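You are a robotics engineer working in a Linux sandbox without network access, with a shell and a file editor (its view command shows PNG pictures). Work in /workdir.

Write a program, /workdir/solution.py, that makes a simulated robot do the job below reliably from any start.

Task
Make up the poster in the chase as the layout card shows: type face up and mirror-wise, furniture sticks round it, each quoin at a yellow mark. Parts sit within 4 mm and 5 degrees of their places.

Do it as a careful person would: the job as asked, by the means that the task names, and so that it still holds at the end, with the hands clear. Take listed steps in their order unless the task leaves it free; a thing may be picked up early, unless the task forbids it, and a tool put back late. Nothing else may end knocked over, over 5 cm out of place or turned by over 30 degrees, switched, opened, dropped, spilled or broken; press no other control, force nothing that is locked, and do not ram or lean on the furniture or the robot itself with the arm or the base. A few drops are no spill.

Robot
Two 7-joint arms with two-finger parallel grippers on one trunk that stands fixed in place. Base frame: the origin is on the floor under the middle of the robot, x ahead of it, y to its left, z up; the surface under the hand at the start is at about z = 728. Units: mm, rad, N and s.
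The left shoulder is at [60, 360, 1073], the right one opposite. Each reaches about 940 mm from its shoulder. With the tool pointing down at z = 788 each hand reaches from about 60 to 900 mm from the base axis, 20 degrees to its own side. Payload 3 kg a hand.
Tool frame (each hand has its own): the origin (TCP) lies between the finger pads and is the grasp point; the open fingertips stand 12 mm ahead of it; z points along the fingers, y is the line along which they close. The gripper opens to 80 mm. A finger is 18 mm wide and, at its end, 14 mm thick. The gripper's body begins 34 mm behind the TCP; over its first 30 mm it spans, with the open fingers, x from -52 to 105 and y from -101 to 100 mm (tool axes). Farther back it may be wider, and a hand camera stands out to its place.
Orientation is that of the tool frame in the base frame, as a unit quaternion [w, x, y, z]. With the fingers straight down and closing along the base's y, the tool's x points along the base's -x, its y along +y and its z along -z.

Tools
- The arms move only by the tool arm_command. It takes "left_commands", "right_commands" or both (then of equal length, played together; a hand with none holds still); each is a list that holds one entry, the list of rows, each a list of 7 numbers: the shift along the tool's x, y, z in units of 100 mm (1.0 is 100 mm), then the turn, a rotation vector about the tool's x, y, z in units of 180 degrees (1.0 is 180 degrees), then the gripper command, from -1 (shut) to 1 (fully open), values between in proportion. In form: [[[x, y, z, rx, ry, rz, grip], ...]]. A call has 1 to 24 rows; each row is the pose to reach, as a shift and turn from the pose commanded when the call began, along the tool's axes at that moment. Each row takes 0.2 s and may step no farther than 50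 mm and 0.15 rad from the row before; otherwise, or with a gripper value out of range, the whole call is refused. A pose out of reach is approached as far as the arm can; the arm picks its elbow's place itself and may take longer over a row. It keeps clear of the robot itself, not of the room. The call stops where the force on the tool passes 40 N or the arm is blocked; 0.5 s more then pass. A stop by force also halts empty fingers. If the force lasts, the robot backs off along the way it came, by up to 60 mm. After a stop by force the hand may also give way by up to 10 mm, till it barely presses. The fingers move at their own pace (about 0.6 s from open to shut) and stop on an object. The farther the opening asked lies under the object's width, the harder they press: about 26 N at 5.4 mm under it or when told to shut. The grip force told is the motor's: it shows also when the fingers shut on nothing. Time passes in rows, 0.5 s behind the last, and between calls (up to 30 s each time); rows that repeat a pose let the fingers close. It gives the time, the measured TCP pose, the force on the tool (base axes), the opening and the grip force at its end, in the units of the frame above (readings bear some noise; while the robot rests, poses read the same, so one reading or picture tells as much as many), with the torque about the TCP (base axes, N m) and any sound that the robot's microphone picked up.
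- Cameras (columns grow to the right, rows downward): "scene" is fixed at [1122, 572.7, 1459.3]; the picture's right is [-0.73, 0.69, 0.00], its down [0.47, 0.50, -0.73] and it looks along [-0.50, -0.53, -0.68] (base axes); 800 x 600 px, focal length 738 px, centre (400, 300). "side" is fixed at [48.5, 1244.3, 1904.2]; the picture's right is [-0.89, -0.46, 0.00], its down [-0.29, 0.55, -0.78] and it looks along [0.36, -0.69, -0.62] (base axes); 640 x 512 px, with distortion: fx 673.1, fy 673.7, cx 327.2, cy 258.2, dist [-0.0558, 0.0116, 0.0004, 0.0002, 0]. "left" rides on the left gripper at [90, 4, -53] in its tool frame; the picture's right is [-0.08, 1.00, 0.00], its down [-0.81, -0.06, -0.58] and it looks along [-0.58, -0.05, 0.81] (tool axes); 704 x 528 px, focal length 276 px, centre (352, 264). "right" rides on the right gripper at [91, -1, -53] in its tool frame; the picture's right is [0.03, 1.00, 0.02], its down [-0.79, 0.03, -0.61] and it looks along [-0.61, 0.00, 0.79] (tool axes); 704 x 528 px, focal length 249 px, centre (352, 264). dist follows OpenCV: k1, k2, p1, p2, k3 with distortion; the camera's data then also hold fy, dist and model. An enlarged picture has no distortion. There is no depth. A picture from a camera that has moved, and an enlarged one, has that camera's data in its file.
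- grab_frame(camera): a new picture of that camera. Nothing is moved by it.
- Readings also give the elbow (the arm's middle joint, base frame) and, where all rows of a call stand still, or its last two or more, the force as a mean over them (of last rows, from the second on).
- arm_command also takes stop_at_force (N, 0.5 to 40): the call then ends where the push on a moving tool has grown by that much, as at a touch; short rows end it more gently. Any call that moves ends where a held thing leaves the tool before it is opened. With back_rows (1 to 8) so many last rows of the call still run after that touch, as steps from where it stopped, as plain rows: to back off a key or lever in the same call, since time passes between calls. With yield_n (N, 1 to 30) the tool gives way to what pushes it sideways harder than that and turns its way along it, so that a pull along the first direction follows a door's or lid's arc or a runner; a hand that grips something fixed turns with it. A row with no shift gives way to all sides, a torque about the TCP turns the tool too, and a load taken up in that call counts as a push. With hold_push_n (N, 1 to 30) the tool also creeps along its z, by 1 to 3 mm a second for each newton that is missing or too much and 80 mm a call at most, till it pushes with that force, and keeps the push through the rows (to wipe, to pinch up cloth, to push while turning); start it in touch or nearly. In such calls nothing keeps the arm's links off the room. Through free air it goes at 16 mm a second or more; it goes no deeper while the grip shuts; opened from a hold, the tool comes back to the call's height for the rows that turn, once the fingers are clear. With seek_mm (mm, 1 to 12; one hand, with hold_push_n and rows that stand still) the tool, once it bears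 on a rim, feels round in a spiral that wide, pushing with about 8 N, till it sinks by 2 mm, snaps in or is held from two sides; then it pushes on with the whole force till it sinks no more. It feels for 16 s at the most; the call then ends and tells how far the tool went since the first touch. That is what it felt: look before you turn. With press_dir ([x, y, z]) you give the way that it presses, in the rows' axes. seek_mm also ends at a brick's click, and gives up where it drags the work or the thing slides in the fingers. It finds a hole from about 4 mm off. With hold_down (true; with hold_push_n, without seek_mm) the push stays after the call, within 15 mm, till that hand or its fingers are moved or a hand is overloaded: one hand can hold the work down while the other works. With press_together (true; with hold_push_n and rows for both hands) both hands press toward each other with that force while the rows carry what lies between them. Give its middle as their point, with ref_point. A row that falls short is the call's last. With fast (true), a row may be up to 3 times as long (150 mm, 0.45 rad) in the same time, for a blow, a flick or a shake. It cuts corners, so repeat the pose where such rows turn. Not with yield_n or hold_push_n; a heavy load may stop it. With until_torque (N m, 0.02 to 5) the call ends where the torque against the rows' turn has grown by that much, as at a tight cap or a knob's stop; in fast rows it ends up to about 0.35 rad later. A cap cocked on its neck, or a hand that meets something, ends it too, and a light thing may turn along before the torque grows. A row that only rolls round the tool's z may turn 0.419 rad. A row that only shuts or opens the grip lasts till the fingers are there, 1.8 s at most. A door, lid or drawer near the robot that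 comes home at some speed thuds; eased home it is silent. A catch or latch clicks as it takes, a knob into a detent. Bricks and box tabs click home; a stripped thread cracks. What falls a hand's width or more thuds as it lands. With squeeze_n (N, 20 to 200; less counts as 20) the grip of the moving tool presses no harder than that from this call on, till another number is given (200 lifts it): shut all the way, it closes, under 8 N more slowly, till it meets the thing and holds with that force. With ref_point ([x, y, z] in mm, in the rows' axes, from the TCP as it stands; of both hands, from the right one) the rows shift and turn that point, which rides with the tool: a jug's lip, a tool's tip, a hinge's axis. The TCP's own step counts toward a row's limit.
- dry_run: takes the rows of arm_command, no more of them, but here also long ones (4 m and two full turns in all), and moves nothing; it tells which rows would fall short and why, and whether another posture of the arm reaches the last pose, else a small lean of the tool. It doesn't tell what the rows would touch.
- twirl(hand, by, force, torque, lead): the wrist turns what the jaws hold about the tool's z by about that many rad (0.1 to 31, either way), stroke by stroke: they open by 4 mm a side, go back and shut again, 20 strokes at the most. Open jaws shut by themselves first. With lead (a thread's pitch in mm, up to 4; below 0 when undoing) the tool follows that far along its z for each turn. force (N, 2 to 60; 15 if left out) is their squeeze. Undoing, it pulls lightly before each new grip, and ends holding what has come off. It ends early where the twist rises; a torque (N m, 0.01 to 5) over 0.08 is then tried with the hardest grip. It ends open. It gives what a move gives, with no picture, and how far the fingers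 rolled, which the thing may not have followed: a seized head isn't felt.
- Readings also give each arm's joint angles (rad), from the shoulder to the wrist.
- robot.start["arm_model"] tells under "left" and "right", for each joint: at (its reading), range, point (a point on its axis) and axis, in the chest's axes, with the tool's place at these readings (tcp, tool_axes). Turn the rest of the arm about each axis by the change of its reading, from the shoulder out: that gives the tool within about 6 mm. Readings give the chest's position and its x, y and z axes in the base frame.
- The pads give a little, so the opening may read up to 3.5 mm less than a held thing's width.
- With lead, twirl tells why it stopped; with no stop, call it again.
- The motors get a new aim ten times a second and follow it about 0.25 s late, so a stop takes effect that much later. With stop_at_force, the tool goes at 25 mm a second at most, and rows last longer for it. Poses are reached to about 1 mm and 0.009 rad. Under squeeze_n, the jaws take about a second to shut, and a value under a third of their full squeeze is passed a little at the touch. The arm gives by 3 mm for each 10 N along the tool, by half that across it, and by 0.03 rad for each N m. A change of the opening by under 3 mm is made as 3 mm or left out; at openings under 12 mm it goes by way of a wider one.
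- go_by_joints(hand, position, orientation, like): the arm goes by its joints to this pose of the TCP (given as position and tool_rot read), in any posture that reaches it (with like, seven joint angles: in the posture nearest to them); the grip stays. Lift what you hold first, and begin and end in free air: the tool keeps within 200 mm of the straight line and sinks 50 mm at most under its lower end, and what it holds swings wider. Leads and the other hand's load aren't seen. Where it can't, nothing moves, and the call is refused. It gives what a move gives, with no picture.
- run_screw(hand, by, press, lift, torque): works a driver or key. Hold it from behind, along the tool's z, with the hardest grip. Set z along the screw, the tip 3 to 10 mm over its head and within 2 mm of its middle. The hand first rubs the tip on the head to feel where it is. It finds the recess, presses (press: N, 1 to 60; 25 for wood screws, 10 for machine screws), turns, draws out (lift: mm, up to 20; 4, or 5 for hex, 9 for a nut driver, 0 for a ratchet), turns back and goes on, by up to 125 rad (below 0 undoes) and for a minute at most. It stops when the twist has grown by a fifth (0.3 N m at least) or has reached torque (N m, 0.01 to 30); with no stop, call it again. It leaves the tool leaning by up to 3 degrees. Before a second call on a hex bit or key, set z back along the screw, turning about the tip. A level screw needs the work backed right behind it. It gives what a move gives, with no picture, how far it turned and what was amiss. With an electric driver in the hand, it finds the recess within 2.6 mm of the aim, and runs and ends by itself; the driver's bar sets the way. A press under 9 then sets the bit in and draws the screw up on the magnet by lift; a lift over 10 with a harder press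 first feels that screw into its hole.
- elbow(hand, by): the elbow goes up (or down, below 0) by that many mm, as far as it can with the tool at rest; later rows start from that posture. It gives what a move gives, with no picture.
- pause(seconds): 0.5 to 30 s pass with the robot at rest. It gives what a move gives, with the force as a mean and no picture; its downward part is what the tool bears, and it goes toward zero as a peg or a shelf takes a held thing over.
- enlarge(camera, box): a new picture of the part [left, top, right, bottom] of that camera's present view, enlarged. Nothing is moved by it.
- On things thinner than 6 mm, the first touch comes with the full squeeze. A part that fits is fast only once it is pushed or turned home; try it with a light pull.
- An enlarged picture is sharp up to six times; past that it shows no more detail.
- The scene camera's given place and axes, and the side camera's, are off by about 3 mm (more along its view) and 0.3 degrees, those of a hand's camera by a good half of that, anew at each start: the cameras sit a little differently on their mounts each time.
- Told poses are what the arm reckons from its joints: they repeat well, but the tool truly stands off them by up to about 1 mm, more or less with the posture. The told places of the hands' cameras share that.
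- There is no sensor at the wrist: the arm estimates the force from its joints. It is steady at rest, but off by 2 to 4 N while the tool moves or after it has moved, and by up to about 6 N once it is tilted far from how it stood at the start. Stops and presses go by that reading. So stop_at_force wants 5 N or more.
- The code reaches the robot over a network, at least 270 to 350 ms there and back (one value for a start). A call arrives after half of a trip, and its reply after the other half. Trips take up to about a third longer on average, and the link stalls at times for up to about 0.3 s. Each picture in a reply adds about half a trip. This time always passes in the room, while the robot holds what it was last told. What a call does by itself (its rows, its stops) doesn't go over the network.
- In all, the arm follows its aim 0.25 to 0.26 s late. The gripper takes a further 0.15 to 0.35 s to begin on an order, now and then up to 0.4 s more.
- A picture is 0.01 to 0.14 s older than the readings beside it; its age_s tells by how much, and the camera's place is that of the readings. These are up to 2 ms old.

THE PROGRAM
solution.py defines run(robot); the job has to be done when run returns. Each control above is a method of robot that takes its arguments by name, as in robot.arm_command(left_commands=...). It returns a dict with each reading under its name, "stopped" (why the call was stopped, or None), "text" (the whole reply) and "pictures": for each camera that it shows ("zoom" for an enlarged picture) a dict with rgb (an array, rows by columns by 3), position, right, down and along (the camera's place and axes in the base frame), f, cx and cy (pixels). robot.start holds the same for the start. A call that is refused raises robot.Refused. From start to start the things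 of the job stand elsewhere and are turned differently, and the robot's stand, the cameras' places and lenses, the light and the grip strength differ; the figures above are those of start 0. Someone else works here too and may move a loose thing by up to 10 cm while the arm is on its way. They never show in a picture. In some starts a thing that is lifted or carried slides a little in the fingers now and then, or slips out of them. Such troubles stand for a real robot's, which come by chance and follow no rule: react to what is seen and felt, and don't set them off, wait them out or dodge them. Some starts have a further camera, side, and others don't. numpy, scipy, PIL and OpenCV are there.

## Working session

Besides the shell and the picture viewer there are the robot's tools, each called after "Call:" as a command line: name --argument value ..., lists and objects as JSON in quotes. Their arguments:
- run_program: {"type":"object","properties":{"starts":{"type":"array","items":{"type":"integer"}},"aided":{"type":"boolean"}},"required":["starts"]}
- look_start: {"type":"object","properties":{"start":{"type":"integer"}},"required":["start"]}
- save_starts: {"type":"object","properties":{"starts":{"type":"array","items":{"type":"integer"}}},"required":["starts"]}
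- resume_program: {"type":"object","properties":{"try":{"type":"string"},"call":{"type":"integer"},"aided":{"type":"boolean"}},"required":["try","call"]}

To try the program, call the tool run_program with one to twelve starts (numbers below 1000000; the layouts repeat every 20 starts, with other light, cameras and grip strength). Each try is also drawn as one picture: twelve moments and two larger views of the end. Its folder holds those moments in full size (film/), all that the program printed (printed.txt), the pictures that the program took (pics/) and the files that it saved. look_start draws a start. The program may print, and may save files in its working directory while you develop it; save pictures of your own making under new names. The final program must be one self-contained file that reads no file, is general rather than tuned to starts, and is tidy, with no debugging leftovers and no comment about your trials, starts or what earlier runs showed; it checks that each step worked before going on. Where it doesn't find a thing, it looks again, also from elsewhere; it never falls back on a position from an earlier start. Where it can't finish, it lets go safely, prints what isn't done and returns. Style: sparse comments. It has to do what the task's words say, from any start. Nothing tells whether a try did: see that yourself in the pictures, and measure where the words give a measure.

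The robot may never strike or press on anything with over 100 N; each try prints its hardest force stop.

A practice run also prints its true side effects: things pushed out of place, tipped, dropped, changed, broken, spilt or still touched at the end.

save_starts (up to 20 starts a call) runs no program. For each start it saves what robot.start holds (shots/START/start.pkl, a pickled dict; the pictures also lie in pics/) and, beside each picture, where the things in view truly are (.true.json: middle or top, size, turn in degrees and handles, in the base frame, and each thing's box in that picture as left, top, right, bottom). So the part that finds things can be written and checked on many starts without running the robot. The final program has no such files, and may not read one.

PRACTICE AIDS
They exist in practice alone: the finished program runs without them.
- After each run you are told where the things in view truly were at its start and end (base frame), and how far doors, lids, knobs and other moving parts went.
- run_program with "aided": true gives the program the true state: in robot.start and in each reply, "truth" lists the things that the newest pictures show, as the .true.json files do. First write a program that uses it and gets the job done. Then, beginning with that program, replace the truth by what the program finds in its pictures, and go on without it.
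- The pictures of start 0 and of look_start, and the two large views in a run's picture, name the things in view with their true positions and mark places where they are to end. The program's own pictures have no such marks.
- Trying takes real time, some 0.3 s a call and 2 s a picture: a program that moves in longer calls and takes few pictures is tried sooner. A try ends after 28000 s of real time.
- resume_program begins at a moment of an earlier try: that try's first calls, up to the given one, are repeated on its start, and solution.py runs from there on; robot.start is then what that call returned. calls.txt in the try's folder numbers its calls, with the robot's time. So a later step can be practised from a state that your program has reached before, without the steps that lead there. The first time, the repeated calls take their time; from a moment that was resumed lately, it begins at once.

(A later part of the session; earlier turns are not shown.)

```bash
cd /workdir && wc -l dev/p*.py && cat dev/p6_job.py
```

```text
  122 dev/p0_geometry.py
  177 dev/p1_things.py
  244 dev/p2_vision.py
  165 dev/p3_arm.py
  203 dev/p4_bench.py
  204 dev/p5_plan.py
  466 dev/p6_job.py
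 1581 total
# ---------------------------------------------------------------- the job

IN_HAND = (3, 0.4, 3, 0.01, 0.2, 0.015)
NEARLY = (14, 0.3)


def square(centre, half_x, half_y=None):
    return centre + np.c_[rectangle(0, 0, 2 * half_x, 2 * (half_y or half_x)), np.zeros(4)]


class Compositor:
    def __init__(self, robot):
        self.arms, self.mishaps = [Arm(robot, "left"), Arm(robot, "right")], (Setback, robot.Refused)
        self.bench, self.slots = Bench(), []
        self.tries, self.in_doubt = collections.Counter(), False

    # -- getting about

    def cruising_height(self, arm, poses):
        obstacles, heights = self.bench.obstacles(), []
        for tool in poses:
            boxes = arm.boxes(tool, max(arm.opening, arm.width), 7)
            if arm.load:
                boxes.append(arm.load.shape.box.grown(7).at(tool @ arm.hold))
            lowest = min(box.corners()[:, 2].min() for box in boxes)
            heights.append(tool.p[2] + max(standoff(boxes, obstacles), self.bench.table + 25 - lowest))
        return max(heights)

    def travel(self, arm, target):
        """Up, across and down, as low as is clear, bending toward the robot where the card is in the way."""
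        for other in self.arms:
            if other is not arm and not other.load and target is not arm.home:
                self.park(other)
        start, routes = arm.aim, []
        straight = arm.line(start, target, 30)
        for bend in (0, 50, 100, 170):
            middle = straight[len(straight) // 2].moved(-bend * X)
            poses = [start, *arm.line(start, middle, 20), *arm.line(middle, target, 20)]
            height = self.cruising_height(arm, poses)
            routes.append((max(height, min(start.p[2], target.p[2])) + 0.15 * bend, height, middle))
        _, height, middle = min(routes, key=lambda route: route[0])
        raised = [pose.moved(max(height - pose.p[2], 0) * Z) for pose in (start, middle, target)]
        arm.go(*raised, target, step=22 if arm.load else 45)

    def park(self, arm):
        if norm(arm.aim.p - arm.home.p) > 20:
            self.travel(arm, arm.home)
        if arm.wound_up():
            LOG("unwind", arm.name, arm.joints)  #DBG
            arm.unwind()

    def overlook(self, arm, eye, yaw, tip, points):
        """A picture of the points from `eye`, with the camera tipped down by `tip`; None if out of reach."""
        tool = tool_pose((0, 0, 0), yaw, rot_z(yaw) @ Y * tip)
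        tool = tool.moved(eye - tool(arm.mount.p))
        if not arm.reaches(tool) or self.cruising_height(arm, [tool]) > tool.p[2]:
            return None
        arm.opening = 80
        self.travel(arm, tool)
        return arm.look(points)

    def look_round(self, centre, radius, height=200):
        """Pictures of the surroundings of `centre` from three sides."""
        centre, views = np.r_[centre[:2], self.bench.table + 10], []
        arm = min(self.arms, key=lambda arm: norm(centre - arm.shoulder) + 0.3 * norm(centre - arm.aim.p))
        for x, y in ((-30, 100), (-110, 0), (-30, -100)):
            eyes = ((centre + [x - back, y * arm.side, height], 0.25 - back / 400) for back in (0, 50, 100, 160))
            looks = (self.overlook(arm, eye, 0, tip, square(centre, radius)) for eye, tip in eyes)
            views += itertools.islice(filter(None, looks), 1)
        if not views:
            raise Setback("no hand can look there")
        if norm(centre - self.bench.chase(MIDDLE)) < 150 and not self.bench.align(views):
            self.find_chase(views)
        return views

    # -- the first look round

    def sweep(self, arm, shift=0):
        """Pictures that cover this arm's half of the bench."""
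        table, views = self.bench.table, []
        for far, y in ((0, 390), (1, 390), (1, 120), (0, 120)):
            y = arm.side * (y + shift)
            eye, middle = [(480, 610)[far] - abs(shift), y, table + 350], [(470, 740)[far], y, table]
            views.append(self.overlook(arm, eye, 0, (0.45, 0.1)[far], square(middle, 170, 240)))
        return [view for view in views if view]

    def scan(self, views):
        windows = [(view, view.on_level(view.extent / 2, self.bench.table), 260) for view in views]
        self.bench.scan(self.bench.parts, views, windows)

    def find_chase(self, views):
        levels = self.bench.table + BED_HIGH + np.arange(-21, 22, 3)
        found = [find_marked(CHASE, MARKS, view, levels, (20, 20, 10, 0.002, 0.002, 0.5)) for view in views]
        score, pose = max(found, key=lambda pair: pair[0])
        LOG("chase", score, pose and pose.p, level=2)  #DBG
        if score > 0.6:
            self.bench.chase, self.bench.table = pose, pose.p[2] - BED_HIGH

    def study_card(self, arm):
        bench = self.bench
        for x, y in ((570, 0), (570, 130), (570, -130), (500, 0), (640, 60), (640, -60)):
            eye = np.array([x, bench.card.p[1] if bench.card else y, bench.table + 310])
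            view = self.overlook(arm, eye, 0, -0.45, square([x + 300, y, bench.table], 3000))
            score, pose = find_marked(CARD, CARD_MARKS, view, [bench.table], (20, 20, 4, 0.01, 0.01, 0.5))
            LOG("card", score, pose and pose.p, level=2)  #DBG
            if score > 0.55:
                view = arm.look(pose(CARD.points))
                bench.card = fit(CARD, pose, [view], (2, 2, 2, 0.005, 0.005, 0.01))
                lines = read_card(bench.card, view)
                if lines:
                    self.slots = forme(lines)
                    return
        raise Setback("the layout card could not be read")

    def calibrate(self, arm, views):
        """Sees the chase from three sides and touches its bed, to learn how the camera sits on this hand."""
        bench = self.bench
        middle, close = bench.chase(MIDDLE), []
        for turn in (0, 1.4, 2.8):
            yaw = bench.chase.yaw + np.pi / 2 - arm.side * turn
            eye = middle + rot_z(yaw) @ [-75, 0, 165]
            close.append(self.overlook(arm, eye, yaw, 0.1, BED.at(bench.chase).corners()))
        close = [view for view in close if view]
        touch = tool_pose(middle + TIP * Z, bench.chase.yaw + np.pi / 2 - arm.side * np.pi / 2)
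        arm.opening = 40
        self.travel(arm, touch.moved(25 * Z))
        if not arm.feel(touch.moved(-14 * Z)):
            raise Setback("the bed of the chase was not felt")
        floor = arm.pose.p[2] - TIP
        arm.go(arm.aim.moved(40 * Z))
        bench.chase, correction = calibrate(bench.chase, views + close, floor)
        bench.table, arm.correction = bench.chase.p[2] - BED_HIGH, arm.correction @ correction
        patch = np.vstack([square(middle, 30), square(middle, 15)])
        arm.grey[:] = np.median([sample(view.rgb, view.project(patch)[None])[0] for view in close], (0, 1))
        LOG("calibrated", arm.name, "%.2f %.2f" % (floor, floor - middle[2]), bench.chase.p, correction.p, 1000 * rotvec(correction.R), "%.2f" % support(CHASE, bench.chase, close), len(close))  #DBG

    def survey(self):
        for arm in self.arms:
            self.park(arm)
        for shift in (0, -70, 70):
            sweeps = {arm: self.sweep(arm, shift) for arm in self.arms}
            self.find_chase(sum(sweeps.values(), []))
            if self.bench.chase:
                break
        else:
            raise Setback("the chase was not found")
        self.study_card(self.arms[1])
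        for arm in reversed(self.arms):
            self.calibrate(arm, sweeps[arm])
        for views in sweeps.values():
            self.scan(views)
        corners = np.vstack([box.corners() for box in [BED.at(self.bench.chase)] + [p.box for p in self.bench.known()]])
        self.bench.ground = cv2.convexHull(corners[:, :2].astype(np.float32))

    # -- handling one part

    def pick(self, arm, part, grasp):
        bench, before = self.bench, part.pose
        if arm.wound_up():
            self.park(arm)
        arm.opening = 80
        self.travel(arm, (before @ grasp.approach).moved(42 * Z))
        bench.refresh([arm.look(part.box.grown([45, 45, 5]).corners())], before.p, 70)
        if not part.pose or norm(part.pose.p - before.p) > 8 or norm(rotvec(part.pose.R @ before.R.T)) > 0.2:
            raise Setback(f"the {part.shape.kind} has moved")
        part.failed.append(grasp)
        tool, opening = part.pose @ grasp.approach, opening_for(arm, part, grasp, bench.obstacles(part), 0.5)
        if not opening:
            raise Setback(f"no room for the fingers at the {part.shape.kind}")
        back = -tool.R[:, 2]
        above = tool.moved(back * (standoff(arm.boxes(tool, 0, 6)[:2], [part.box], back)))
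        above = above.moved(back * max(bench.table + TYPE_HIGH + TIP + 4 - above.p[2], 0) / back[2])
        arm.grip(opening)
        arm.go(above.moved(8 * back), above, step=12)
        arm.rebase()
        if arm.feel(tool) and norm(arm.pose.p - tool.p) > 1.5:
            part.lose()
            raise Setback(f"the fingers met something at the {part.shape.kind}")
        if not arm.clasp(grasp.width):
            arm.grip(opening)
            part.lose()
            raise Setback(f"the {part.shape.kind} is not in the fingers")
        LOG("   gripped", arm.width - grasp.width, arm.pose.p - tool.p, level=2)  #DBG
        arm.load, arm.hold, part.pose = part, grasp.tool.inv(), None
        arm.go(arm.aim.moved(20 * Z), step=7)
        part.failed.clear()

    def refit_hold(self, arm, view):
        """Measures how the part sits in the fingers: it may have slid or swung."""
        shape, rated = arm.load.shape, []
        for swing, slide in itertools.product((0, 0.15, -0.15, 0.35, -0.35), (0 * Z, 4 * Z, 4 * X, -4 * X)):
            guess = arm.pose @ Pose(slide + 8 * Z, rot(swing * Y)) @ Pose(-8 * Z) @ arm.hold
            pose = fit(shape, guess, [view], IN_HAND, (3, 3, 2, 1.2, 0.8, 0.8), axes=arm.pose.R)
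            rated.append((support(shape, pose, [view]), pose))
            if rated[-1][0] > 0.85:
                break
        score, pose = max(rated, key=lambda pair: pair[0])
        LOG("   hold %.2f" % score, len(rated), (arm.pose.inv() @ pose).p - arm.hold.p, 100 * rotvec((arm.pose.inv() @ pose).R @ arm.hold.R.T), level=1 if len(rated) > 1 else 2)  #DBG
        if score < 0.5 or not arm.holds():
            raise Setback(f"the {shape.kind} is not seen in the fingers")
        arm.hold = arm.pose.inv() @ pose

    def hover(self, arm, goal):
        """Carries the part over the goal and measures both in one picture; gives the goal as seen from there."""
        bench, box, chase = self.bench, arm.load.shape.box, self.bench.chase
        tool = goal @ arm.hold.inv()
        self.travel(arm, tool.moved((self.cruising_height(arm, [tool]) - tool.p[2]) * Z))
        view = arm.look(np.vstack([box.grown(10).at(arm.pose @ arm.hold).corners(), square(goal.p, 70)]))
        self.refit_hold(arm, view)
        if bench.in_chase(goal) and not bench.refit_chase(view, [box.grown(1).at(arm.pose @ arm.hold)]):
            raise Setback("the chase is not where it was")
        return bench.chase @ chase.inv() @ goal

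    def lower(self, arm, pose):
        """Lets the held part down to the pose; false if it catches on the way."""
        tool = pose @ arm.hold.inv()
        boxes = [arm.load.shape.box.grown(4).at(pose)] + arm.boxes(tool, arm.span, 3)
        clear = max(standoff(boxes, self.bench.obstacles()), 3)
        arm.go(tool.moved(max(arm.aim.p[2] - tool.p[2], clear + 6) * Z), step=10)
        arm.go(tool.moved((clear + 6) * Z), tool.moved(clear * Z), step=4)
        arm.rebase()
        arm.feel(tool)
        return arm.pose.p[2] < tool.p[2] + 1.8

    def set_down(self, arm, goal, pushes=()):
        """Puts the held part at the goal, pushing it up to its neighbours in the given chase directions."""
        bench, part = self.bench, arm.load
        for aside in (0, 0.6, -0.6, 1.2, -1.2):
            goal = self.hover(arm, goal)
            entry, gap = entry_for(part.shape, goal, bench.standing())
            height = release_height(arm, arm.hold.inv(), arm.span, entry, goal, bench.obstacles())
            LOG("   entry", (entry.p - goal.p) @ bench.chase.R, "gap %.1f height %.1f" % (gap, height), level=2)  #DBG
            if gap < -0.3 or height > 20:
                raise Setback(f"no way in for the {part.shape.kind}")
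            entry = entry.moved(bench.chase.R @ [aside, -aside, height])
            if self.lower(arm, entry):
                break
            LOG("   caught", aside, arm.pose(arm.hold.p) - entry.p)  #DBG
        else:
            raise Setback(f"the {part.shape.kind} does not go down")
        tool = entry @ arm.hold.inv()
        for push in pushes:
            way = bench.chase.R @ push
            tool = tool.moved(((goal.p - entry.p) @ way - 0.3) * way)
            # Pressed across the line of the jaws, the part would swing in them.
            pressed = tool.moved((0.6 + 1.1 * abs(way @ tool.R[:, 1])) * way)
            arm.go(pressed, pressed, tool, step=1.2)
        part.pose, arm.load = bench.settled(part.shape, arm.pose @ arm.hold), None
        arm.grip(arm.span + 4)
        self.withdraw(arm, part)

    def withdraw(self, arm, part):
        """Lifts the hand off the part and checks how it and its neighbours lie."""
        arm.go(arm.aim.moved(20 * Z), step=7)
        arm.opening = 80
        arm.go(arm.aim.moved(35 * Z), step=12)
        view = arm.look(np.vstack([part.box.grown(20).corners(), square(part.pose.p, 80)]))
        if self.bench.in_chase(part.pose):
            self.bench.refit_chase(view)
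        self.bench.refresh([view], part.pose.p, 80, part)

    # -- putting things right

    def lay_aside(self, arm):
        bench, part, tool = self.bench, arm.load, arm.hold.inv()
        up = attitude_for(bench, arm, part.shape, tool, arm.span)[1]
        pose = spot_for(bench, self.arms, arm, part, tool, arm.span, up, arm.pose @ arm.hold)
        LOG("   aside", part.shape.kind, up, pose and pose.p)  #DBG
        if not pose:
            raise Setback(f"no free place for the {part.shape.kind}")
        self.set_down(arm, pose)
        self.tries[self.lay_aside, arm] = 0

    def let_go(self, arm):
        """Lowers the held part onto whatever is under it."""
        arm.feel(arm.aim.moved((self.bench.table + TIP - arm.aim.p[2]) * Z))
        arm.unload()
        arm.grip(arm.span + 6)
        arm.go(arm.aim.moved(55 * Z), step=10)

    def hand_over(self, part, giver, first, pose, taker, second):
        self.pick(giver, part, first)
        self.travel(giver, pose @ first.tool)
        self.refit_hold(giver, giver.look(part.shape.box.grown(30).at(pose).corners()))
        tool = giver.pose @ giver.hold @ second.tool
        taker.opening = 80
        try:
            self.travel(taker, tool.moved([0, 180 * taker.side, 90]))
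            taker.go(tool @ Pose(-45 * Z), step=15)
            view = taker.look(part.shape.box.grown(30).at(pose).corners())
            tool = fit(part.shape, giver.pose @ giver.hold, [view], (2, 2, 2, 0.02, 0.02, 0.02),
                       screens=giver.boxes(giver.pose, giver.width, 1)) @ second.tool
            LOG("   handover", tool.p - (giver.pose @ giver.hold @ second.tool).p)  #DBG
            taker.grip(second.width + 16)
            if taker.feel(tool) or not taker.clasp(second.width):
                taker.grip(second.width + 16)
                raise Setback(f"the {part.shape.kind} was not handed over")
            giver.load, taker.load, taker.hold = None, part, second.tool.inv()
            giver.grip(first.width + 16)
        finally:
            free = giver if taker.load else taker
            free.move(free.aim @ Pose(-45 * Z), free.aim.moved([0, 180 * free.side, 90]), step=12)
            self.park(free)

    def slide(self, part, arm, first, last):
        arm.opening = 0
        self.travel(arm, first.moved(25 * Z))
        arm.go(first.moved(6 * Z), step=5)
        arm.rebase()
        if not arm.feel(first.moved(-9 * Z)) or arm.pose.p[2] < first.p[2] - 4:
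            part.lose()
            raise Setback(f"the {part.shape.kind} was not felt")
        press, part.pose = (arm.pose.p[2] - first.p[2] - 1.2) * Z, last @ first.inv() @ part.pose
        LOG("   slide", part.shape.kind, last.p - first.p, press[2])  #DBG
        arm.move(first.moved(press), last.moved(press), last.moved(press), step=2)
        self.withdraw(arm, part)

    def rearrange(self, part):
        """Brings a part that is in the way, has toppled or can't be gripped a step nearer to standing free."""
        bench, arms = self.bench, self.arms
        rolled = part.shape.long and part.shape.uprightness(part.pose.R[2]) < 0.7
        if rolled and (plan := plan_handover(bench, arms, part)):
            return self.hand_over(part, *plan)
        for other in sorted(self.loose(), key=lambda other: clearance([part.box], [other.box]) + 30 * (other is not part)):
            if clearance([part.box], [other.box]) > 25:
                break
            if plan := plan_aside(bench, arms, other):
                return self.pick(plan[0], other, plan[1])
            if plan := plan_freeing(bench, arms, other):
                return self.slide(other, *plan)
        part.lose()
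        raise Setback(f"no way to take hold of the {part.shape.kind}")

    def hunt(self, part):
        bench, turn = self.bench, self.tries[self.hunt, part]
        if part.last_seen:
            views = self.look_round(part.last_seen.p, 170, (200, 160, 260)[(turn - 1) % 3])
            bench.scan_tumbled(part, views, 0.66 if turn == 1 else 0.55)
            LOG("   found", part.pose and ("%.2f" % part.belief, part.pose.p - bench.table * Z, part.pose.R[2]))  #DBG
            bench.refresh(views, part.last_seen.p, 110)
        for arm in self.arms:
            if not part.pose and (turn > 1 or not part.last_seen):
                self.scan(self.sweep(arm, (0, -70, 70)[turn % 3]))
        if part.pose:
            self.tries[self.hunt, part] = 0

    def recover(self):
        for arm in self.arms:
            if arm.load and not arm.holds():
                arm.unload()
            if arm.aim.p[2] < self.bench.table + 75:
                arm.move(arm.aim.moved(40 * Z), step=8)
            if arm.cramped:
                arm.move(arm.aim.moved((arm.home.p[2] - arm.aim.p[2]) * (Z - 0.2 * X)), step=22)
                arm.unwind()

    # -- the forme

    def occupant(self, slot, distance=3.2, angle=0.065):
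        place = self.bench.chase @ slot.place
        for part in self.bench.known():
            if part.shape is slot.shape and np.less(part.off(place), (distance, angle)).all() and self.bench.stands(part):
                return part
        return None

    def open_slots(self):
        return [slot for slot in self.slots if not self.occupant(slot)]

    def loose(self):
        return self.bench.known(*map(self.occupant, self.slots))

    def strays(self):
        """The loose parts that do not stand face up on the table, the topmost first."""
        return sorted((part for part in self.loose() if self.bench.in_chase(part.pose) or not self.bench.stands(part)),
                      key=lambda part: -part.pose.p[2])

    def crowding(self, slot):
        """The filled slots whose parts leave too little room in this one."""
        filled = [other for other in self.slots if self.occupant(other)]
        entry, gap = entry_for(slot.shape, self.bench.chase @ slot.packed, self.bench.standing(*self.loose()))
        return [other for other in filled if gap < 0.35 + 0.2 * self.tries[self.fill, slot]
                and clearance([slot.shape.box.at(entry)], [self.occupant(other).box]) < gap + 0.4]

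    def nudge(self, slot):
        bench, part = self.bench, self.occupant(slot, *NEARLY)
        goal = part.twin_of(bench.chase @ slot.packed.moved(1.5 * sum(slot.pushes)))
        plan = plan_slide(bench, self.arms, part, goal.moved(0.15 * (goal.p - part.pose.p)))
        if not plan:
            raise Setback(f"no room for the fingers on the {slot.name}")
        self.slide(part, *plan)

    def fill(self, slot):
        bench, goal = self.bench, self.bench.chase @ slot.packed
        parts = [part for part in self.loose() if part.shape is slot.shape]
        parts = [part for part in parts if part in self.strays()] or parts
        if entry_for(slot.shape, goal, bench.standing(*parts))[1] < -0.3:
            raise Setback(f"no room for the {slot.name}")
        plans = [(plan, part) for part in parts if (plan := plan_setting(bench, self.arms, part, goal))]
        if not plans:
            return self.rearrange(parts[self.tries[self.fill, slot] % len(parts)])
        (cost, arm, grasp, goal), part = min(plans, key=lambda entry: entry[0][0])
        LOG(slot.name, arm.name, "cost %.1f" % cost, grasp.tool.p, part.pose.p.round(), level=2)  #DBG
        self.pick(arm, part, grasp)
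        self.set_down(arm, goal, slot.pushes)
        LOG("   set", slot.name, part.pose and (bench.chase.inv()(part.pose.p) - slot.packed.p), part.pose and "%.3f" % part.off(goal)[1], level=2)  #DBG
        if not self.occupant(slot):
            raise Setback(f"the {slot.name} is not seen in its place")

    def inspect(self):
        middle = self.bench.chase(MIDDLE)
        self.bench.refresh(self.look_round(middle, 140, 170), middle, 130)

    def chores(self):
        """What is left to do, the most pressing first, each as (tries allowed, action, its arguments...)."""
        bench, loose = self.bench, self.loose()
        for arm in self.arms:
            if arm.load:
                yield from ((2, self.lay_aside, arm), (np.inf, self.let_go, arm))
        lost = [part for part in bench.parts if not part.pose]
        yield from ((1, self.hunt, part) for part in lost)
        if self.in_doubt:
            yield 20, self.inspect
        yield from ((3, self.nudge, slot) for slot in self.open_slots() if self.occupant(slot, *NEARLY))
        slots = [slot for slot in self.open_slots()
                 if self.tries[self.fill, slot] < 8 and any(part.shape is slot.shape for part in loose)]
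        strays = self.strays()
        if [part.shape for part in strays] != [slot.shape for slot in slots[:1]]:
            yield from ((6, self.rearrange, part) for part in strays)
        yield from ((4, self.hunt, part) for part in lost)
        for slot in slots[:1]:
            yield from ((2, self.nudge, other) for other in self.crowding(slot))
            yield np.inf, self.fill, slot

    def attempt(self, action, *arguments):
        try:
            action(*arguments)
        except self.mishaps as mishap:
            print(f"Setback: {mishap}")
            LOG("SETBACK", str(mishap)[:90])  #DBG
            return False
        return True

    def work(self):
        surveyed = self.attempt(self.survey)
        for _ in range(150 * surveyed):
            chore = next((chore[1:] for chore in self.chores() if self.tries[chore[1:]] < chore[0]), None)
            if not chore:
                break
            self.tries[chore] += 1
            LOG("CHORE", chore[0].__name__, [getattr(a, "name", None) or a.shape.kind for a in chore[1:]], self.tries[chore], level=1 + (chore[0] == self.fill and self.tries[chore] == 1))  #DBG
            done = self.attempt(*chore)
            self.in_doubt = chore[0] != self.inspect and (self.in_doubt or not done or not self.open_slots())
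            if not done:
                self.attempt(self.recover)
        self.attempt(self.recover)
        for arm in self.arms:
            if arm.load:
                self.attempt(self.let_go, arm)
            self.attempt(self.park, arm)
        left = [slot.name for slot in self.open_slots()] if surveyed else ["the whole forme"]
        print("Not done: " + ", ".join(left) if left else "The forme is made up.")
        LOG("open", left)  #DBG


def run(robot):
    Compositor(robot).work()
```

```bash
cd /workdir && cat dev/p0_geometry.py dev/p1_things.py dev/p3_arm.py
```

```text
"""Makes up the PRINT SALE forme in the chase. Units: mm, rad, N."""
import collections
import functools
import itertools

import cv2
import numpy as np
from scipy.spatial.transform import Rotation

X, Y, Z = np.eye(3)


# ---------------------------------------------------------------- geometry

def rot(vector):
    return cv2.Rodrigues(np.array(vector, float))[0]


def rot_z(angle):
    return rot([0, 0, angle])


def turn_between(a, b):
    axis = np.cross(a, b)
    return unit(axis) * np.arctan2(norm(axis), a @ b)


def with_on_top(up):
    return rot(turn_between(up, Z) if up[2] > -0.999 else np.pi * X)


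def rotvec(matrix):
    return Rotation.from_matrix(matrix).as_rotvec()


def norm(v):
    return np.linalg.norm(v, axis=-1)


def unit(v):
    return v / (norm(v)[..., None] + 1e-12)


def wrap(angle):
    return (angle + np.pi) % (2 * np.pi) - np.pi


class Pose:
    def __init__(self, p=(0, 0, 0), R=np.eye(3)):
        self.p, self.R = np.array(p, float), np.array(R, float)

    def __matmul__(self, other):
        return Pose(self(other.p), self.R @ other.R)

    def __call__(self, points):
        return np.asarray(points, float) @ self.R.T + self.p

    def inv(self):
        return Pose(-self.R.T @ self.p, self.R.T)

    def moved(self, shift=(0, 0, 0), turn=(0, 0, 0)):
        return Pose(self.p + shift, rot(turn) @ self.R)

    @property
    def yaw(self):
        return np.arctan2(self.R[1, 0] - self.R[0, 1], self.R[0, 0] + self.R[1, 1])


class Box:
    SIGNS = np.array(list(itertools.product((-1, 1), repeat=3)))

    def __init__(self, pose, half):
        self.pose, self.half = pose, np.array(half, float)

    @staticmethod
    def between(a, b):
        return Box(Pose(np.add(a, b) / 2), np.abs(np.subtract(b, a)) / 2)

    def at(self, pose):
        return Box(pose @ self.pose, self.half)

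    def grown(self, by):
        return Box(self.pose, self.half + by)

    def corners(self):
        return self.pose(self.SIGNS * self.half)

    def hides(self, points, eye):
        start = (points - self.pose.p) @ self.pose.R
        way = (eye - points) @ self.pose.R + 1e-9
        a, b = (0.2 - self.half - start) / way, (self.half - 0.2 - start) / way
        enter, leave = np.minimum(a, b).max(1), np.maximum(a, b).min(1)
        return (enter < leave) & (leave > 0) & (enter < 1)


def separations(boxes, others):
    """For each pair of boxes and each axis that may part them: the axis, their distance and the least that parts."""
    a, b = np.broadcast_arrays(np.array([box.pose.R.T for box in boxes])[:, None],
                               np.array([box.pose.R.T for box in others]))
    crossed = np.cross(a[:, :, :, None], b[:, :, None]).reshape(*a.shape[:2], 9, 3)
    axes = np.concatenate([a, b, np.where(norm(crossed)[..., None] > 0.01, unit(crossed), Z)], 2)
    between = np.array([box.pose.p for box in boxes])[:, None] - [box.pose.p for box in others]
    least = (np.abs(axes @ a.swapaxes(2, 3)) @ np.array([box.half for box in boxes])[:, None, :, None]
             + np.abs(axes @ b.swapaxes(2, 3)) @ np.array([box.half for box in others])[..., None])
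    return axes, (axes @ between[..., None])[..., 0], least[..., 0]


def clearance(boxes, others, shifts=np.zeros(3)):
    """The least gap to the others after each of the shifts; below zero where they overlap."""
    axes, apart, least = separations(boxes, others)
    return (np.abs(apart + np.inner(shifts, axes)) - least).max(-1).min((-1, -2))


def standoff(boxes, others, way=Z):
    """Where the boxes, coming in against `way`, first meet the others; below zero if they get to their place."""
    axes, apart, least = separations(boxes, others)
    rate = axes @ way + 1e-9
    a, b = (least - apart) / rate, (-least - apart) / rate
    first, last = np.maximum(a, b).min(-1), np.minimum(a, b).max(-1)
    return first[first > last].max(initial=-1e3)


# ---------------------------------------------------------------- the things

class Shape:
    """A solid as points on its edges, each with its tangent and the normals of its two faces."""

    def __init__(self, kind, size, blocks, outlines=(), screens=(), symmetries=(), bevel=0):
        self.kind, self.size, self.crease_weight = kind, np.array(size, float), 0.15 if bevel else 0.5
        self.box, self.long = Box(Pose(), self.size / 2), size[0] > 5 * size[1]
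        self.blocks, self.screens = list(blocks), list(blocks) + list(screens)
        self.symmetries = [np.eye(3)] + [rot(np.pi * axis) for axis in symmetries]
        lines = []
        for block, i, s, t in itertools.product(blocks, range(3), (-1, 1), (-1, 1)):
            along, n1, n2 = np.roll(np.eye(3), -i, 0) * [[1], [s], [t]]
            a, b = block.pose(block.half * [n1 + n2 - along, n1 + n2 + along])
            lines.append((a, b, n1, n2))
        for pose, polygon in outlines:
            corners, up = pose(np.c_[polygon, np.zeros(len(polygon))]), pose.R[:, 2]
            lines += [(a, b, up, up + bevel * np.cross(unit(a - b), up))
                      for a, b in zip(corners, np.roll(corners, 1, 0))]
        rows, spacing = [], 1 if self.long else 2.5
        for a, b, n1, n2 in lines:
            count = int(min(norm(b - a) / spacing, 2 * np.sqrt(norm(b - a))))
            rows += [(a + (b - a) * (k + 0.75) / (count + 0.5), unit(b - a), n1, n2) for k in range(count)]
        rows = np.array(rows)
        self.points, self.tangents, self.normals = rows[:, 0], rows[:, 1], rows[:, 2:]
        self.weights = 1 + self.long * np.abs(self.tangents[:, 1]) * 12 / size[1]

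    def uprightness(self, up):
        """1 with the right side on top, 0 on a side, -1 face down."""
        return max((turn @ up)[2] for turn in self.symmetries)

    def twins(self, pose):
        return [pose @ Pose(R=turn) for turn in self.symmetries]

    def lookalikes(self, pose):
        if self.long:
            return [pose @ Pose(shift * X) for shift in range(-28, 29, 7) if shift]
        return [pose @ Pose(R=rot_z(np.pi))] if len(self.symmetries) == 1 else []


TYPE_HIGH, BODY, MEASURE, FURNITURE_HIGH = 23.3, 42.0, 139.0, 16.0

# Width of each sort and the outline of its face, seen from above; ";" starts a counter.
GLYPHS = {
    "T": (29, "-7.2,-19.5 -7.2,-11.5 -5,-11 -5,11.2 -7.1,11.2 -7.2,7.6 -13,7.6 -13,19.5 13,19.5 13,7.6 "
              "7.2,7.6 7.1,11.2 5,11.2 5,-11 7.2,-11.5 7.2,-19.5"),
    "N": (33, "-13.3,-19.5 -13.3,11 -15,11.5 -15,19.5 -4.1,19.5 -4.1,11.5 -5.6,11.1 -5.6,0 3.1,19.5 15,19.5 "
              "15,11.5 13.4,11 13.4,-11.1 15,-11.6 15,-19.5 4.1,-19.5 4.1,-11.5 5.6,-11.2 5.6,2 -4,-19.5"),
    "I": (16, "6.5,-19.5 -6.5,-19.5 -6.5,-11.6 -4.9,-11.1 -4.9,11.1 -6.5,11.6 -6.5,19.5 6.5,19.5 6.5,11.6 "
              "4.9,11.1 4.9,-11.1 6.5,-11.6"),
    "R": (31, "-14,-19.5 -14,-11.7 -12.5,-11.3 -11.8,-4 -9,-1.3 -11.5,1.4 -12.6,4.8 -12.6,11.4 -11,16 "
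              "-8.7,18.1 -4.5,19.5 14,19.5 14,11.5 12.3,11.1 12.3,-11.1 14,-11.6 14,-19.5 -0.6,-19.5 "
              "-0.6,-11.7 1.7,-11.3 1.7,-3.3 -0.7,-3.3 -2.2,-5.1 -2.4,-19.5; "
              "1.5,3.2 1.5,11.3 -0.9,11.3 -2.2,9.8 -2.2,4.6 -1.2,3.3"),
    "P": (30, "-2.9,-19.5 -2.9,-11.5 0.7,-11.2 0.7,-4.4 -7.8,-3.5 -11.6,-0.8 -13.5,4.2 -13.5,10.3 -11.9,15.8 "
              "-9.7,18 -6.1,19.5 13.5,19.5 13.5,11.6 11.5,11 11.5,-11 13.4,-11.6 13.4,-19.5; "
              "-1.6,3.2 0.8,3.3 0.8,11.3 -1.4,11.3 -2.6,10 -2.6,4.7"),
    "star": (24, "6.5,-9.5 0,-5.1 -6.5,-9.5 -4.4,-1.9 -10.4,2.8 -2.8,3.1 0,10.5 2.8,3.1 10.4,2.8 4.4,-1.9"),
    "E": (27, "-12,-19.5 -12,-3.4 -4.2,-3.4 -4,-11.2 0.4,-11.2 0.4,-2.9 -2.7,-2.2 -2.7,3.1 0.4,3.8 0.4,11.2 "
              "-4,11.2 -4.2,4.4 -12,4.4 -12,19.5 12,19.5 12,11.6 10.3,11.2 10.3,-11.2 12,-11.6 12,-19.5"),
    "L": (26, "11.5,-19.5 -11.5,-19.5 -11.5,-6.7 -4.3,-6.7 -4.2,-11.2 -0.3,-11.2 -0.3,11.1 -3.7,11.7 "
              "-3.7,19.5 11.5,19.5 11.5,11.6 9.8,11.1 9.8,-11.1 11.5,-11.6"),
    "A": (33, "15,-19.5 1.8,-19.5 1.8,-11.4 4,-10.9 3.4,-7.3 -1.7,-7.3 -2.2,-10.9 -0.1,-11.4 -0.1,-19.5 "
              "-15,-19.5 -15,-11.4 -13.5,-11 -6.7,19.5 6.9,19.5 13.5,-11 15,-11.4; -0.6,-1.6 2.6,-1.6 1,8.1"),
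    "S": (29, "-2.5,-19.5 -7.6,-18.1 -10.9,-15.2 -12.9,-10.3 -12.9,-4.2 -10.8,0.8 -6.9,3.9 -0.3,6.8 0.9,8.5 "
              "0.2,10.4 -3.2,10.4 -4.1,8.2 -11.5,8.2 -11.5,16.6 -4.9,19.3 1.4,19.6 5.4,19.1 9.3,17.2 11.9,14 "
              "12.9,10.9 12.8,4.5 10.3,-0.7 7.8,-2.8 0.3,-6.3 -0.8,-8 0.2,-10 3.2,-9.8 4.1,-7.3 12.8,-7.3 "
              "12.8,-16.8 6,-19.3"),
}


def rectangle(x, y, width, height):
    return np.array([[-1, -1], [1, -1], [1, 1], [-1, 1]]) * [width / 2, height / 2] + [x, y]


def glyph(name):
    return [np.array([pair.split(",") for pair in loop.split()], float) for loop in GLYPHS[name][1].split(";")]


def type_shape(kind, width, depth, relief, polygons, symmetries, bevel=0):
    top = TYPE_HIGH / 2
    body = Box.between([-width / 2, -depth / 2, -top], [width / 2, depth / 2, top - relief])
    face = Box.between([*polygons[0].min(0), top - relief - 0.2], [*polygons[0].max(0), top])
    outlines = [(Pose(top * Z), polygon) for polygon in polygons]
    return Shape(kind, [width, depth, TYPE_HIGH], [body], outlines, [face], symmetries, bevel)


def stick_shape(kind, width):
    size = np.array([MEASURE, width, FURNITURE_HIGH])
    return Shape(kind, size, [Box(Pose(), size / 2)], symmetries=[Z, X, Y])


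def quoin_shape():
    size, turn = np.array([52, 16, 16.3]), np.arange(12) * np.pi / 6
    slots = [(Pose(size / 2 * Z), rectangle(x, 0, 20, 1.2)) for x in (-16, 16)]
    nut = [(Pose((size / 2 + 0.5) * Z), polygon)
           for polygon in (6.1 * np.c_[np.cos(turn), np.sin(turn)], rectangle(0, 0, 5, 5))]
    return Shape("quoin", size, [Box(Pose(), size / 2)], slots + nut, symmetries=[Z])


SHAPES = {shape.kind: shape for shape in [
    stick_shape("wide", 21), stick_shape("narrow", 13), quoin_shape(),
    type_shape("rule", MEASURE, 6, 3, [rectangle(0, 0, MEASURE, 3)], [Z], 2),
    *(type_shape(name, GLYPHS[name][0], BODY, 2.4, glyph(name), [Z] * (name == "I")) for name in GLYPHS)]}
STOCK = [*SHAPES, "wide", "narrow", "quoin"]

# Chase frame: origin on the bed in the inner corner at foot left, x to the right, y to the head.
INNER_X, INNER_Y, WALL, WALL_HIGH, BED_HIGH, BED_RIM = 191.7, 142.1, 14.0, 16.0, 6.0, 8.0
MIDDLE = np.array([INNER_X / 2, INNER_Y / 2, 0])
MARKS = np.array([[91.7, -WALL / 2, WALL_HIGH + 0.3], [INNER_X + WALL / 2, INNER_Y / 2, WALL_HIGH + 0.3]])


def chase_shape():
    walls = [Box.between([-WALL, -WALL, 0], [0, INNER_Y + WALL, WALL_HIGH]),
             Box.between([INNER_X, -WALL, 0], [INNER_X + WALL, INNER_Y + WALL, WALL_HIGH]),
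             Box.between([0, -WALL, 0], [INNER_X, 0, WALL_HIGH]),
             Box.between([0, INNER_Y, 0], [INNER_X, INNER_Y + WALL, WALL_HIGH])]
    marks = [(Pose(MARKS[0]), rectangle(0, 0, 18, 10)), (Pose(MARKS[1]), rectangle(0, 0, 10, 18))]
    return Shape("chase", [INNER_X, INNER_Y, WALL_HIGH], walls, marks)


CHASE = chase_shape()
BED = Box.between([-WALL - BED_RIM, -WALL - BED_RIM, -BED_HIGH],
                  [INNER_X + WALL + BED_RIM, INNER_Y + WALL + BED_RIM, 0])

# Card frame: origin on the table under the middle of its front edge. It leans back and shows the chase enlarged.
CARD_FACE, CARD_SCALE = Pose([0, 0, 6], rot(np.pi / 3 * X)), 1.5
DRAWING = CARD_FACE @ Pose([-142.8, 28.9, 0])
CARD_MARKS = DRAWING(CARD_SCALE * MARKS * [1, 1, 0])


def card_shape():
    drawn = [rectangle(INNER_X / 2, INNER_Y / 2, INNER_X + rim, INNER_Y + rim) for rim in (0, 2 * WALL)]
    drawn += [rectangle(*MARKS[0, :2], 18, 10), rectangle(*MARKS[1, :2], 10, 18),
              rectangle(MARKS[0, 0], 8.5, 52, 16)]
    outlines = [(CARD_FACE, rectangle(0, 150, 420, 300))] + [(DRAWING, CARD_SCALE * p) for p in drawn]
    board = Box.between([-211, -7, -120], [211, 302, 0]).at(CARD_FACE)
    return Shape("card", [425, 305, 264], [], outlines, [board])


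CARD = card_shape()

GAP, WIDE, NARROW, RULE, QUOIN = 0.3, *(SHAPES[kind].size[1] for kind in ("wide", "narrow", "rule", "quoin"))


class Slot:
    """A part's place in the chase frame, and where it comes to lie when pushed up to the head and the left."""

    def __init__(self, name, kind, packed, play, pushes, upright=False):
        self.name, self.shape, self.pushes = name, SHAPES[kind], pushes
        self.packed = Pose([*packed, self.shape.size[2] / 2], rot_z(np.pi / 2 * upright))
        self.place = self.packed.moved([*play, 0])


def sort_slot(kind, line, before):
    x = WIDE + sum(GLYPHS[name][0] for name in before) + GLYPHS[kind][0] / 2
    y = INNER_Y - WIDE - BODY / 2 - line * (BODY + RULE)
    return Slot("sort " + kind, kind, (x, y), (GAP * (len(before) + 2), -GAP * (2 + 2 * line)), [-X, Y])


def forme(lines):
    """The slots in the order of work: head and left sticks, the type, the other sticks, the quoins."""
    middle, foot = WIDE + MEASURE / 2, INNER_Y - WIDE - 2 * BODY - RULE - NARROW
    side = WIDE + MEASURE + NARROW
    upper, lower = ([sort_slot(kind, n, line[:k]) for k, kind in enumerate(line)] for n, line in enumerate(lines))
    return [Slot("left stick", "wide", (WIDE / 2, INNER_Y / 2), (GAP, 0), [-X], True),
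            Slot("head stick", "wide", (middle, INNER_Y - WIDE / 2), (4 * GAP, -GAP), [-X, Y]),
            *upper,
            Slot("rule", "rule", (middle, INNER_Y - WIDE - BODY - RULE / 2), (4 * GAP, -3 * GAP), [-X, Y]),
            *lower,
            Slot("foot stick", "narrow", (middle + 4 * GAP, foot + NARROW / 2), (0, -5 * GAP), [Y]),
            Slot("right stick", "narrow", (side - NARROW / 2, INNER_Y / 2), (7 * GAP, 0), [-X], True),
            Slot("foot quoin", "quoin", (MARKS[0, 0], foot / 2), (0, GAP + (QUOIN - foot) / 2), []),
            Slot("right quoin", "quoin", ((side + INNER_X) / 2, MARKS[1, 1]),
                 ((INNER_X - side - QUOIN) / 2 - GAP, 0), [], True)]


# ---------------------------------------------------------------- the arms

DOWN = np.diag([-1.0, 1.0, -1.0])
UPPER_ARM, FOREARM, WRIST_OFFSET, WRIST_TO_TCP = 326.6, 392.8, 88.0, 207.0
TIP, FINGER_WIDE, FINGER_THICK = 12.2, 18.0, 14.5


def finger_boxes(opening):
    y = opening / 2
    tips = [Box.between([-FINGER_WIDE / 2, s * y, -7], [FINGER_WIDE / 2, s * (y + FINGER_THICK), TIP])
            for s in (-1, 1)]
    shanks = [Box(Pose([0, s * (y + 15), -16], rot(s * 0.52 * X)), [10.5, 5, 13]) for s in (-1, 1)]
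    roots = [Box.between([-11, s * (y + 3), -42], [11, s * (y + 27), -26]) for s in (-1, 1)]
    return tips + shanks + roots


PALM = [Box.between([-24, -104, -125], [24, 104, -34]), Box.between([-55, -20, -90], [-24, 20, -38])]
HAND = PALM + [Box.between([-33, -104, -125], [33, 104, -60]), Box.between([30, -26, -100], [122, 26, -40]),
               Box.between([-65, -95, -290], [65, 95, -110])]


def tool_pose(position, yaw, lean=(0, 0, 0)):
    return Pose(position, rot(lean) @ rot_z(yaw) @ DOWN)


def yaw_and_lean(tool):
    lean = turn_between(-Z, tool.R[:, 2])
    return Pose(R=rot(-lean) @ tool.R @ DOWN).yaw, lean


class Setback(Exception):
    """A step did not come out as planned."""


class Arm:
    def __init__(self, robot, name):
        self.robot, self.name, self.side = robot, name, 1 if name == "left" else -1
        self.shoulder = np.array([60, 360 * self.side, 1073])
        self.home = tool_pose([620, 490 * self.side, 1000], 0)
        self.read(robot.start)
        self.aim, self.readings, self.opening, self.cramped = self.pose, 1, 80, False
        picture = robot.start["pictures"][name]
        self.mount, self.correction, self.grey = self.pose.inv() @ camera_pose(picture), Pose(), np.ones(3)
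        self.f, self.extent = picture["f"], np.array(picture["rgb"].shape[1::-1])
        self.load, self.hold, self.span = None, None, 0

    def read(self, reply):
        turn = Rotation.from_quat(np.roll(reply[self.name + "_tool_rot"], -1))
        self.pose = Pose(reply[self.name + "_position"], turn.as_matrix())
        self.width, self.joints = reply[self.name + "_grip_width"], reply[self.name + "_joint angles"]

    def posture(self, tool):
        """With the elbow up: the stretch from shoulder to wrist, and the last joint's turn from mid-range."""
        x, y, z = tool.R.T
        flange, elbow = tool.p - WRIST_TO_TCP * z - self.shoulder, np.zeros(3)
        for _ in range(3):
            out = unit(flange - elbow - (flange - elbow) @ z * z)
            wrist = flange - WRIST_OFFSET * out
            stretch, along = norm(wrist), unit(wrist)
            foot = (stretch ** 2 + UPPER_ARM ** 2 - FOREARM ** 2) / (2 * stretch)
            elbow = foot * along + np.sqrt(max(UPPER_ARM ** 2 - foot ** 2, 0)) * unit(Z - along[2] * along)
        return stretch, wrap(np.arctan2(-out @ y, -out @ x) + self.side * np.pi / 4)

    def reaches(self, tool):
        stretch, roll = self.posture(tool)
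        return 190 < stretch < 708 and abs(roll) < 2.72 and self.side * tool.p[1] > -230

    def line(self, start, end, step, turn_step=0.13):
        """Poses along a straight way, turning the way round that the wrist allows."""
        (yaw, lean), (last_yaw, last_lean) = yaw_and_lean(start), yaw_and_lean(end)
        before, after = (self.posture(tool)[1] + np.arctan2(*(tool.p - self.shoulder)[1::-1])
                         for tool in (start, end))
        turn = after - before + wrap(last_yaw - yaw - after + before)
        count = 1 + int(max(norm(end.p - start.p) / step, (abs(turn) + norm(last_lean - lean)) / turn_step))
        return [tool_pose(start.p + k * (end.p - start.p), yaw + k * turn, lean + k * (last_lean - lean))
                for k in np.arange(1, count + 1) / count]

    def play(self, poses, **options):
        """Runs the poses as rows; gives the reason if the robot stopped early."""
        for first in range(0, len(poses), 24):
            batch = poses[first:first + 24]
            steps = [self.aim.inv() @ pose for pose in batch]
            rows = [np.r_[step.p / 100, rotvec(step.R) / np.pi, self.opening / 40 - 1].tolist() for step in steps]
            reply = self.robot.arm_command(**{self.name + "_commands": [rows]}, **options)
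            self.read(reply)
            # Rows count from the robot's own aim, which is not told: it is estimated from the readings.
            miss, twist = self.pose.p - batch[-1].p, rotvec(self.pose.R @ batch[-1].R.T)
            astray = norm(miss) > 2 or norm(twist) > 0.02
            if astray or reply["stopped"]: LOG("   play", self.name, reply["stopped"] and reply["stopped"].split(":")[1][:45], miss, twist, level=1 if reply["stopped"] or norm(miss) > 4 else 2)  #DBG
            self.readings = 0 if reply["stopped"] else 1 if astray else min(self.readings + 1, 5)
            self.aim = batch[-1].moved(miss / max(self.readings, 1), twist / max(self.readings, 1))
            if reply["stopped"] or norm(miss) > 12 or norm(twist) > 0.1:
                self.cramped = not reply["stopped"]
                return reply["stopped"] or "the arm fell short"
            if astray and poses[first + 24:]:
                return self.play(self.line(self.aim, batch[-1], 10) + poses[first + 24:], **options)
        return None

    def move(self, *targets, step=45, **options):
        legs = zip([self.aim, *targets], targets)
        poses = [pose for start, end in legs for pose in self.line(start, end, step)]
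        return self.play(poses + poses[-1:] * (step > 10), **options)

    def go(self, *targets, step=45, **options):
        stopped = self.move(*targets, step=step, **options)
        if stopped or self.load and not self.holds():
            raise Setback(stopped or "the part slipped")

    def wound_up(self):
        return abs(self.joints[0]) > 2.0 or self.joints[1] < -0.45

    def unwind(self):
        """Goes home by the joints, which brings the elbow back over the shoulder."""
        self.cramped, like = False, [-0.23, 0.15, 0.0, 2.06, 0.0, 0.93, -0.23]
        self.read(self.robot.go_by_joints(hand=self.name, position=self.home.p.tolist(),
                                          orientation=[0.0, 0.0, 1.0, 0.0], like=like))
        self.aim, self.readings = self.pose, 0

    def rebase(self):
        """Counts the next move from where the tool stands: going on the same way, friction keeps its offset."""
        self.aim = self.pose

    def feel(self, target):
        """Creeps to the target; true if something was met on the way."""
        stopped = self.move(target, step=1.8, stop_at_force=8)
        if self.load and not self.holds():
            raise Setback("the part slipped")
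        return bool(stopped)

    def holds(self):
        return self.width > self.span - 4

    def grip(self, opening):
        self.opening = float(np.clip(opening, 0, 80))
        self.play([self.aim] * 3)

    def clasp(self, width):
        self.span = width
        self.grip(width - 6)
        return -3.5 < self.width - width < 2

    def unload(self):
        self.load.last_seen, self.load = self.pose @ self.hold, None

    def boxes(self, tool, opening, margin):
        return ([box.grown(margin).at(tool) for box in finger_boxes(opening)]
                + [box.grown(3).at(tool) for box in HAND])

    def look(self, points):
        """A picture of as much of the points' surroundings as the hand's camera sees."""
        local = (self.pose @ self.mount).inv()(points)
        pixels = self.extent / 2 + self.f * local[:, :2] / np.maximum(local[:, 2:], 5)
        low, high = np.clip(pixels.min(0), 0, self.extent - 120), np.clip(pixels.max(0), 120, self.extent)
        box = [int(edge) for edge in (*low, *np.maximum(high, low + 120))]
        picture = self.robot.enlarge(camera=self.name, box=box)["pictures"]["zoom"]
        screens = [box.grown(1).at(self.pose) for box in finger_boxes(self.width) + PALM]
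        return View(picture["rgb"], camera_pose(picture) @ self.correction, picture["f"],
                    [picture["cx"] - 0.5, picture["cy"] - 0.5], screens, self.grey)


def camera_pose(picture):
    axes = np.transpose([picture["right"], picture["down"], picture["along"]])
    return Pose(picture["position"], rot(rotvec(axes)))
```

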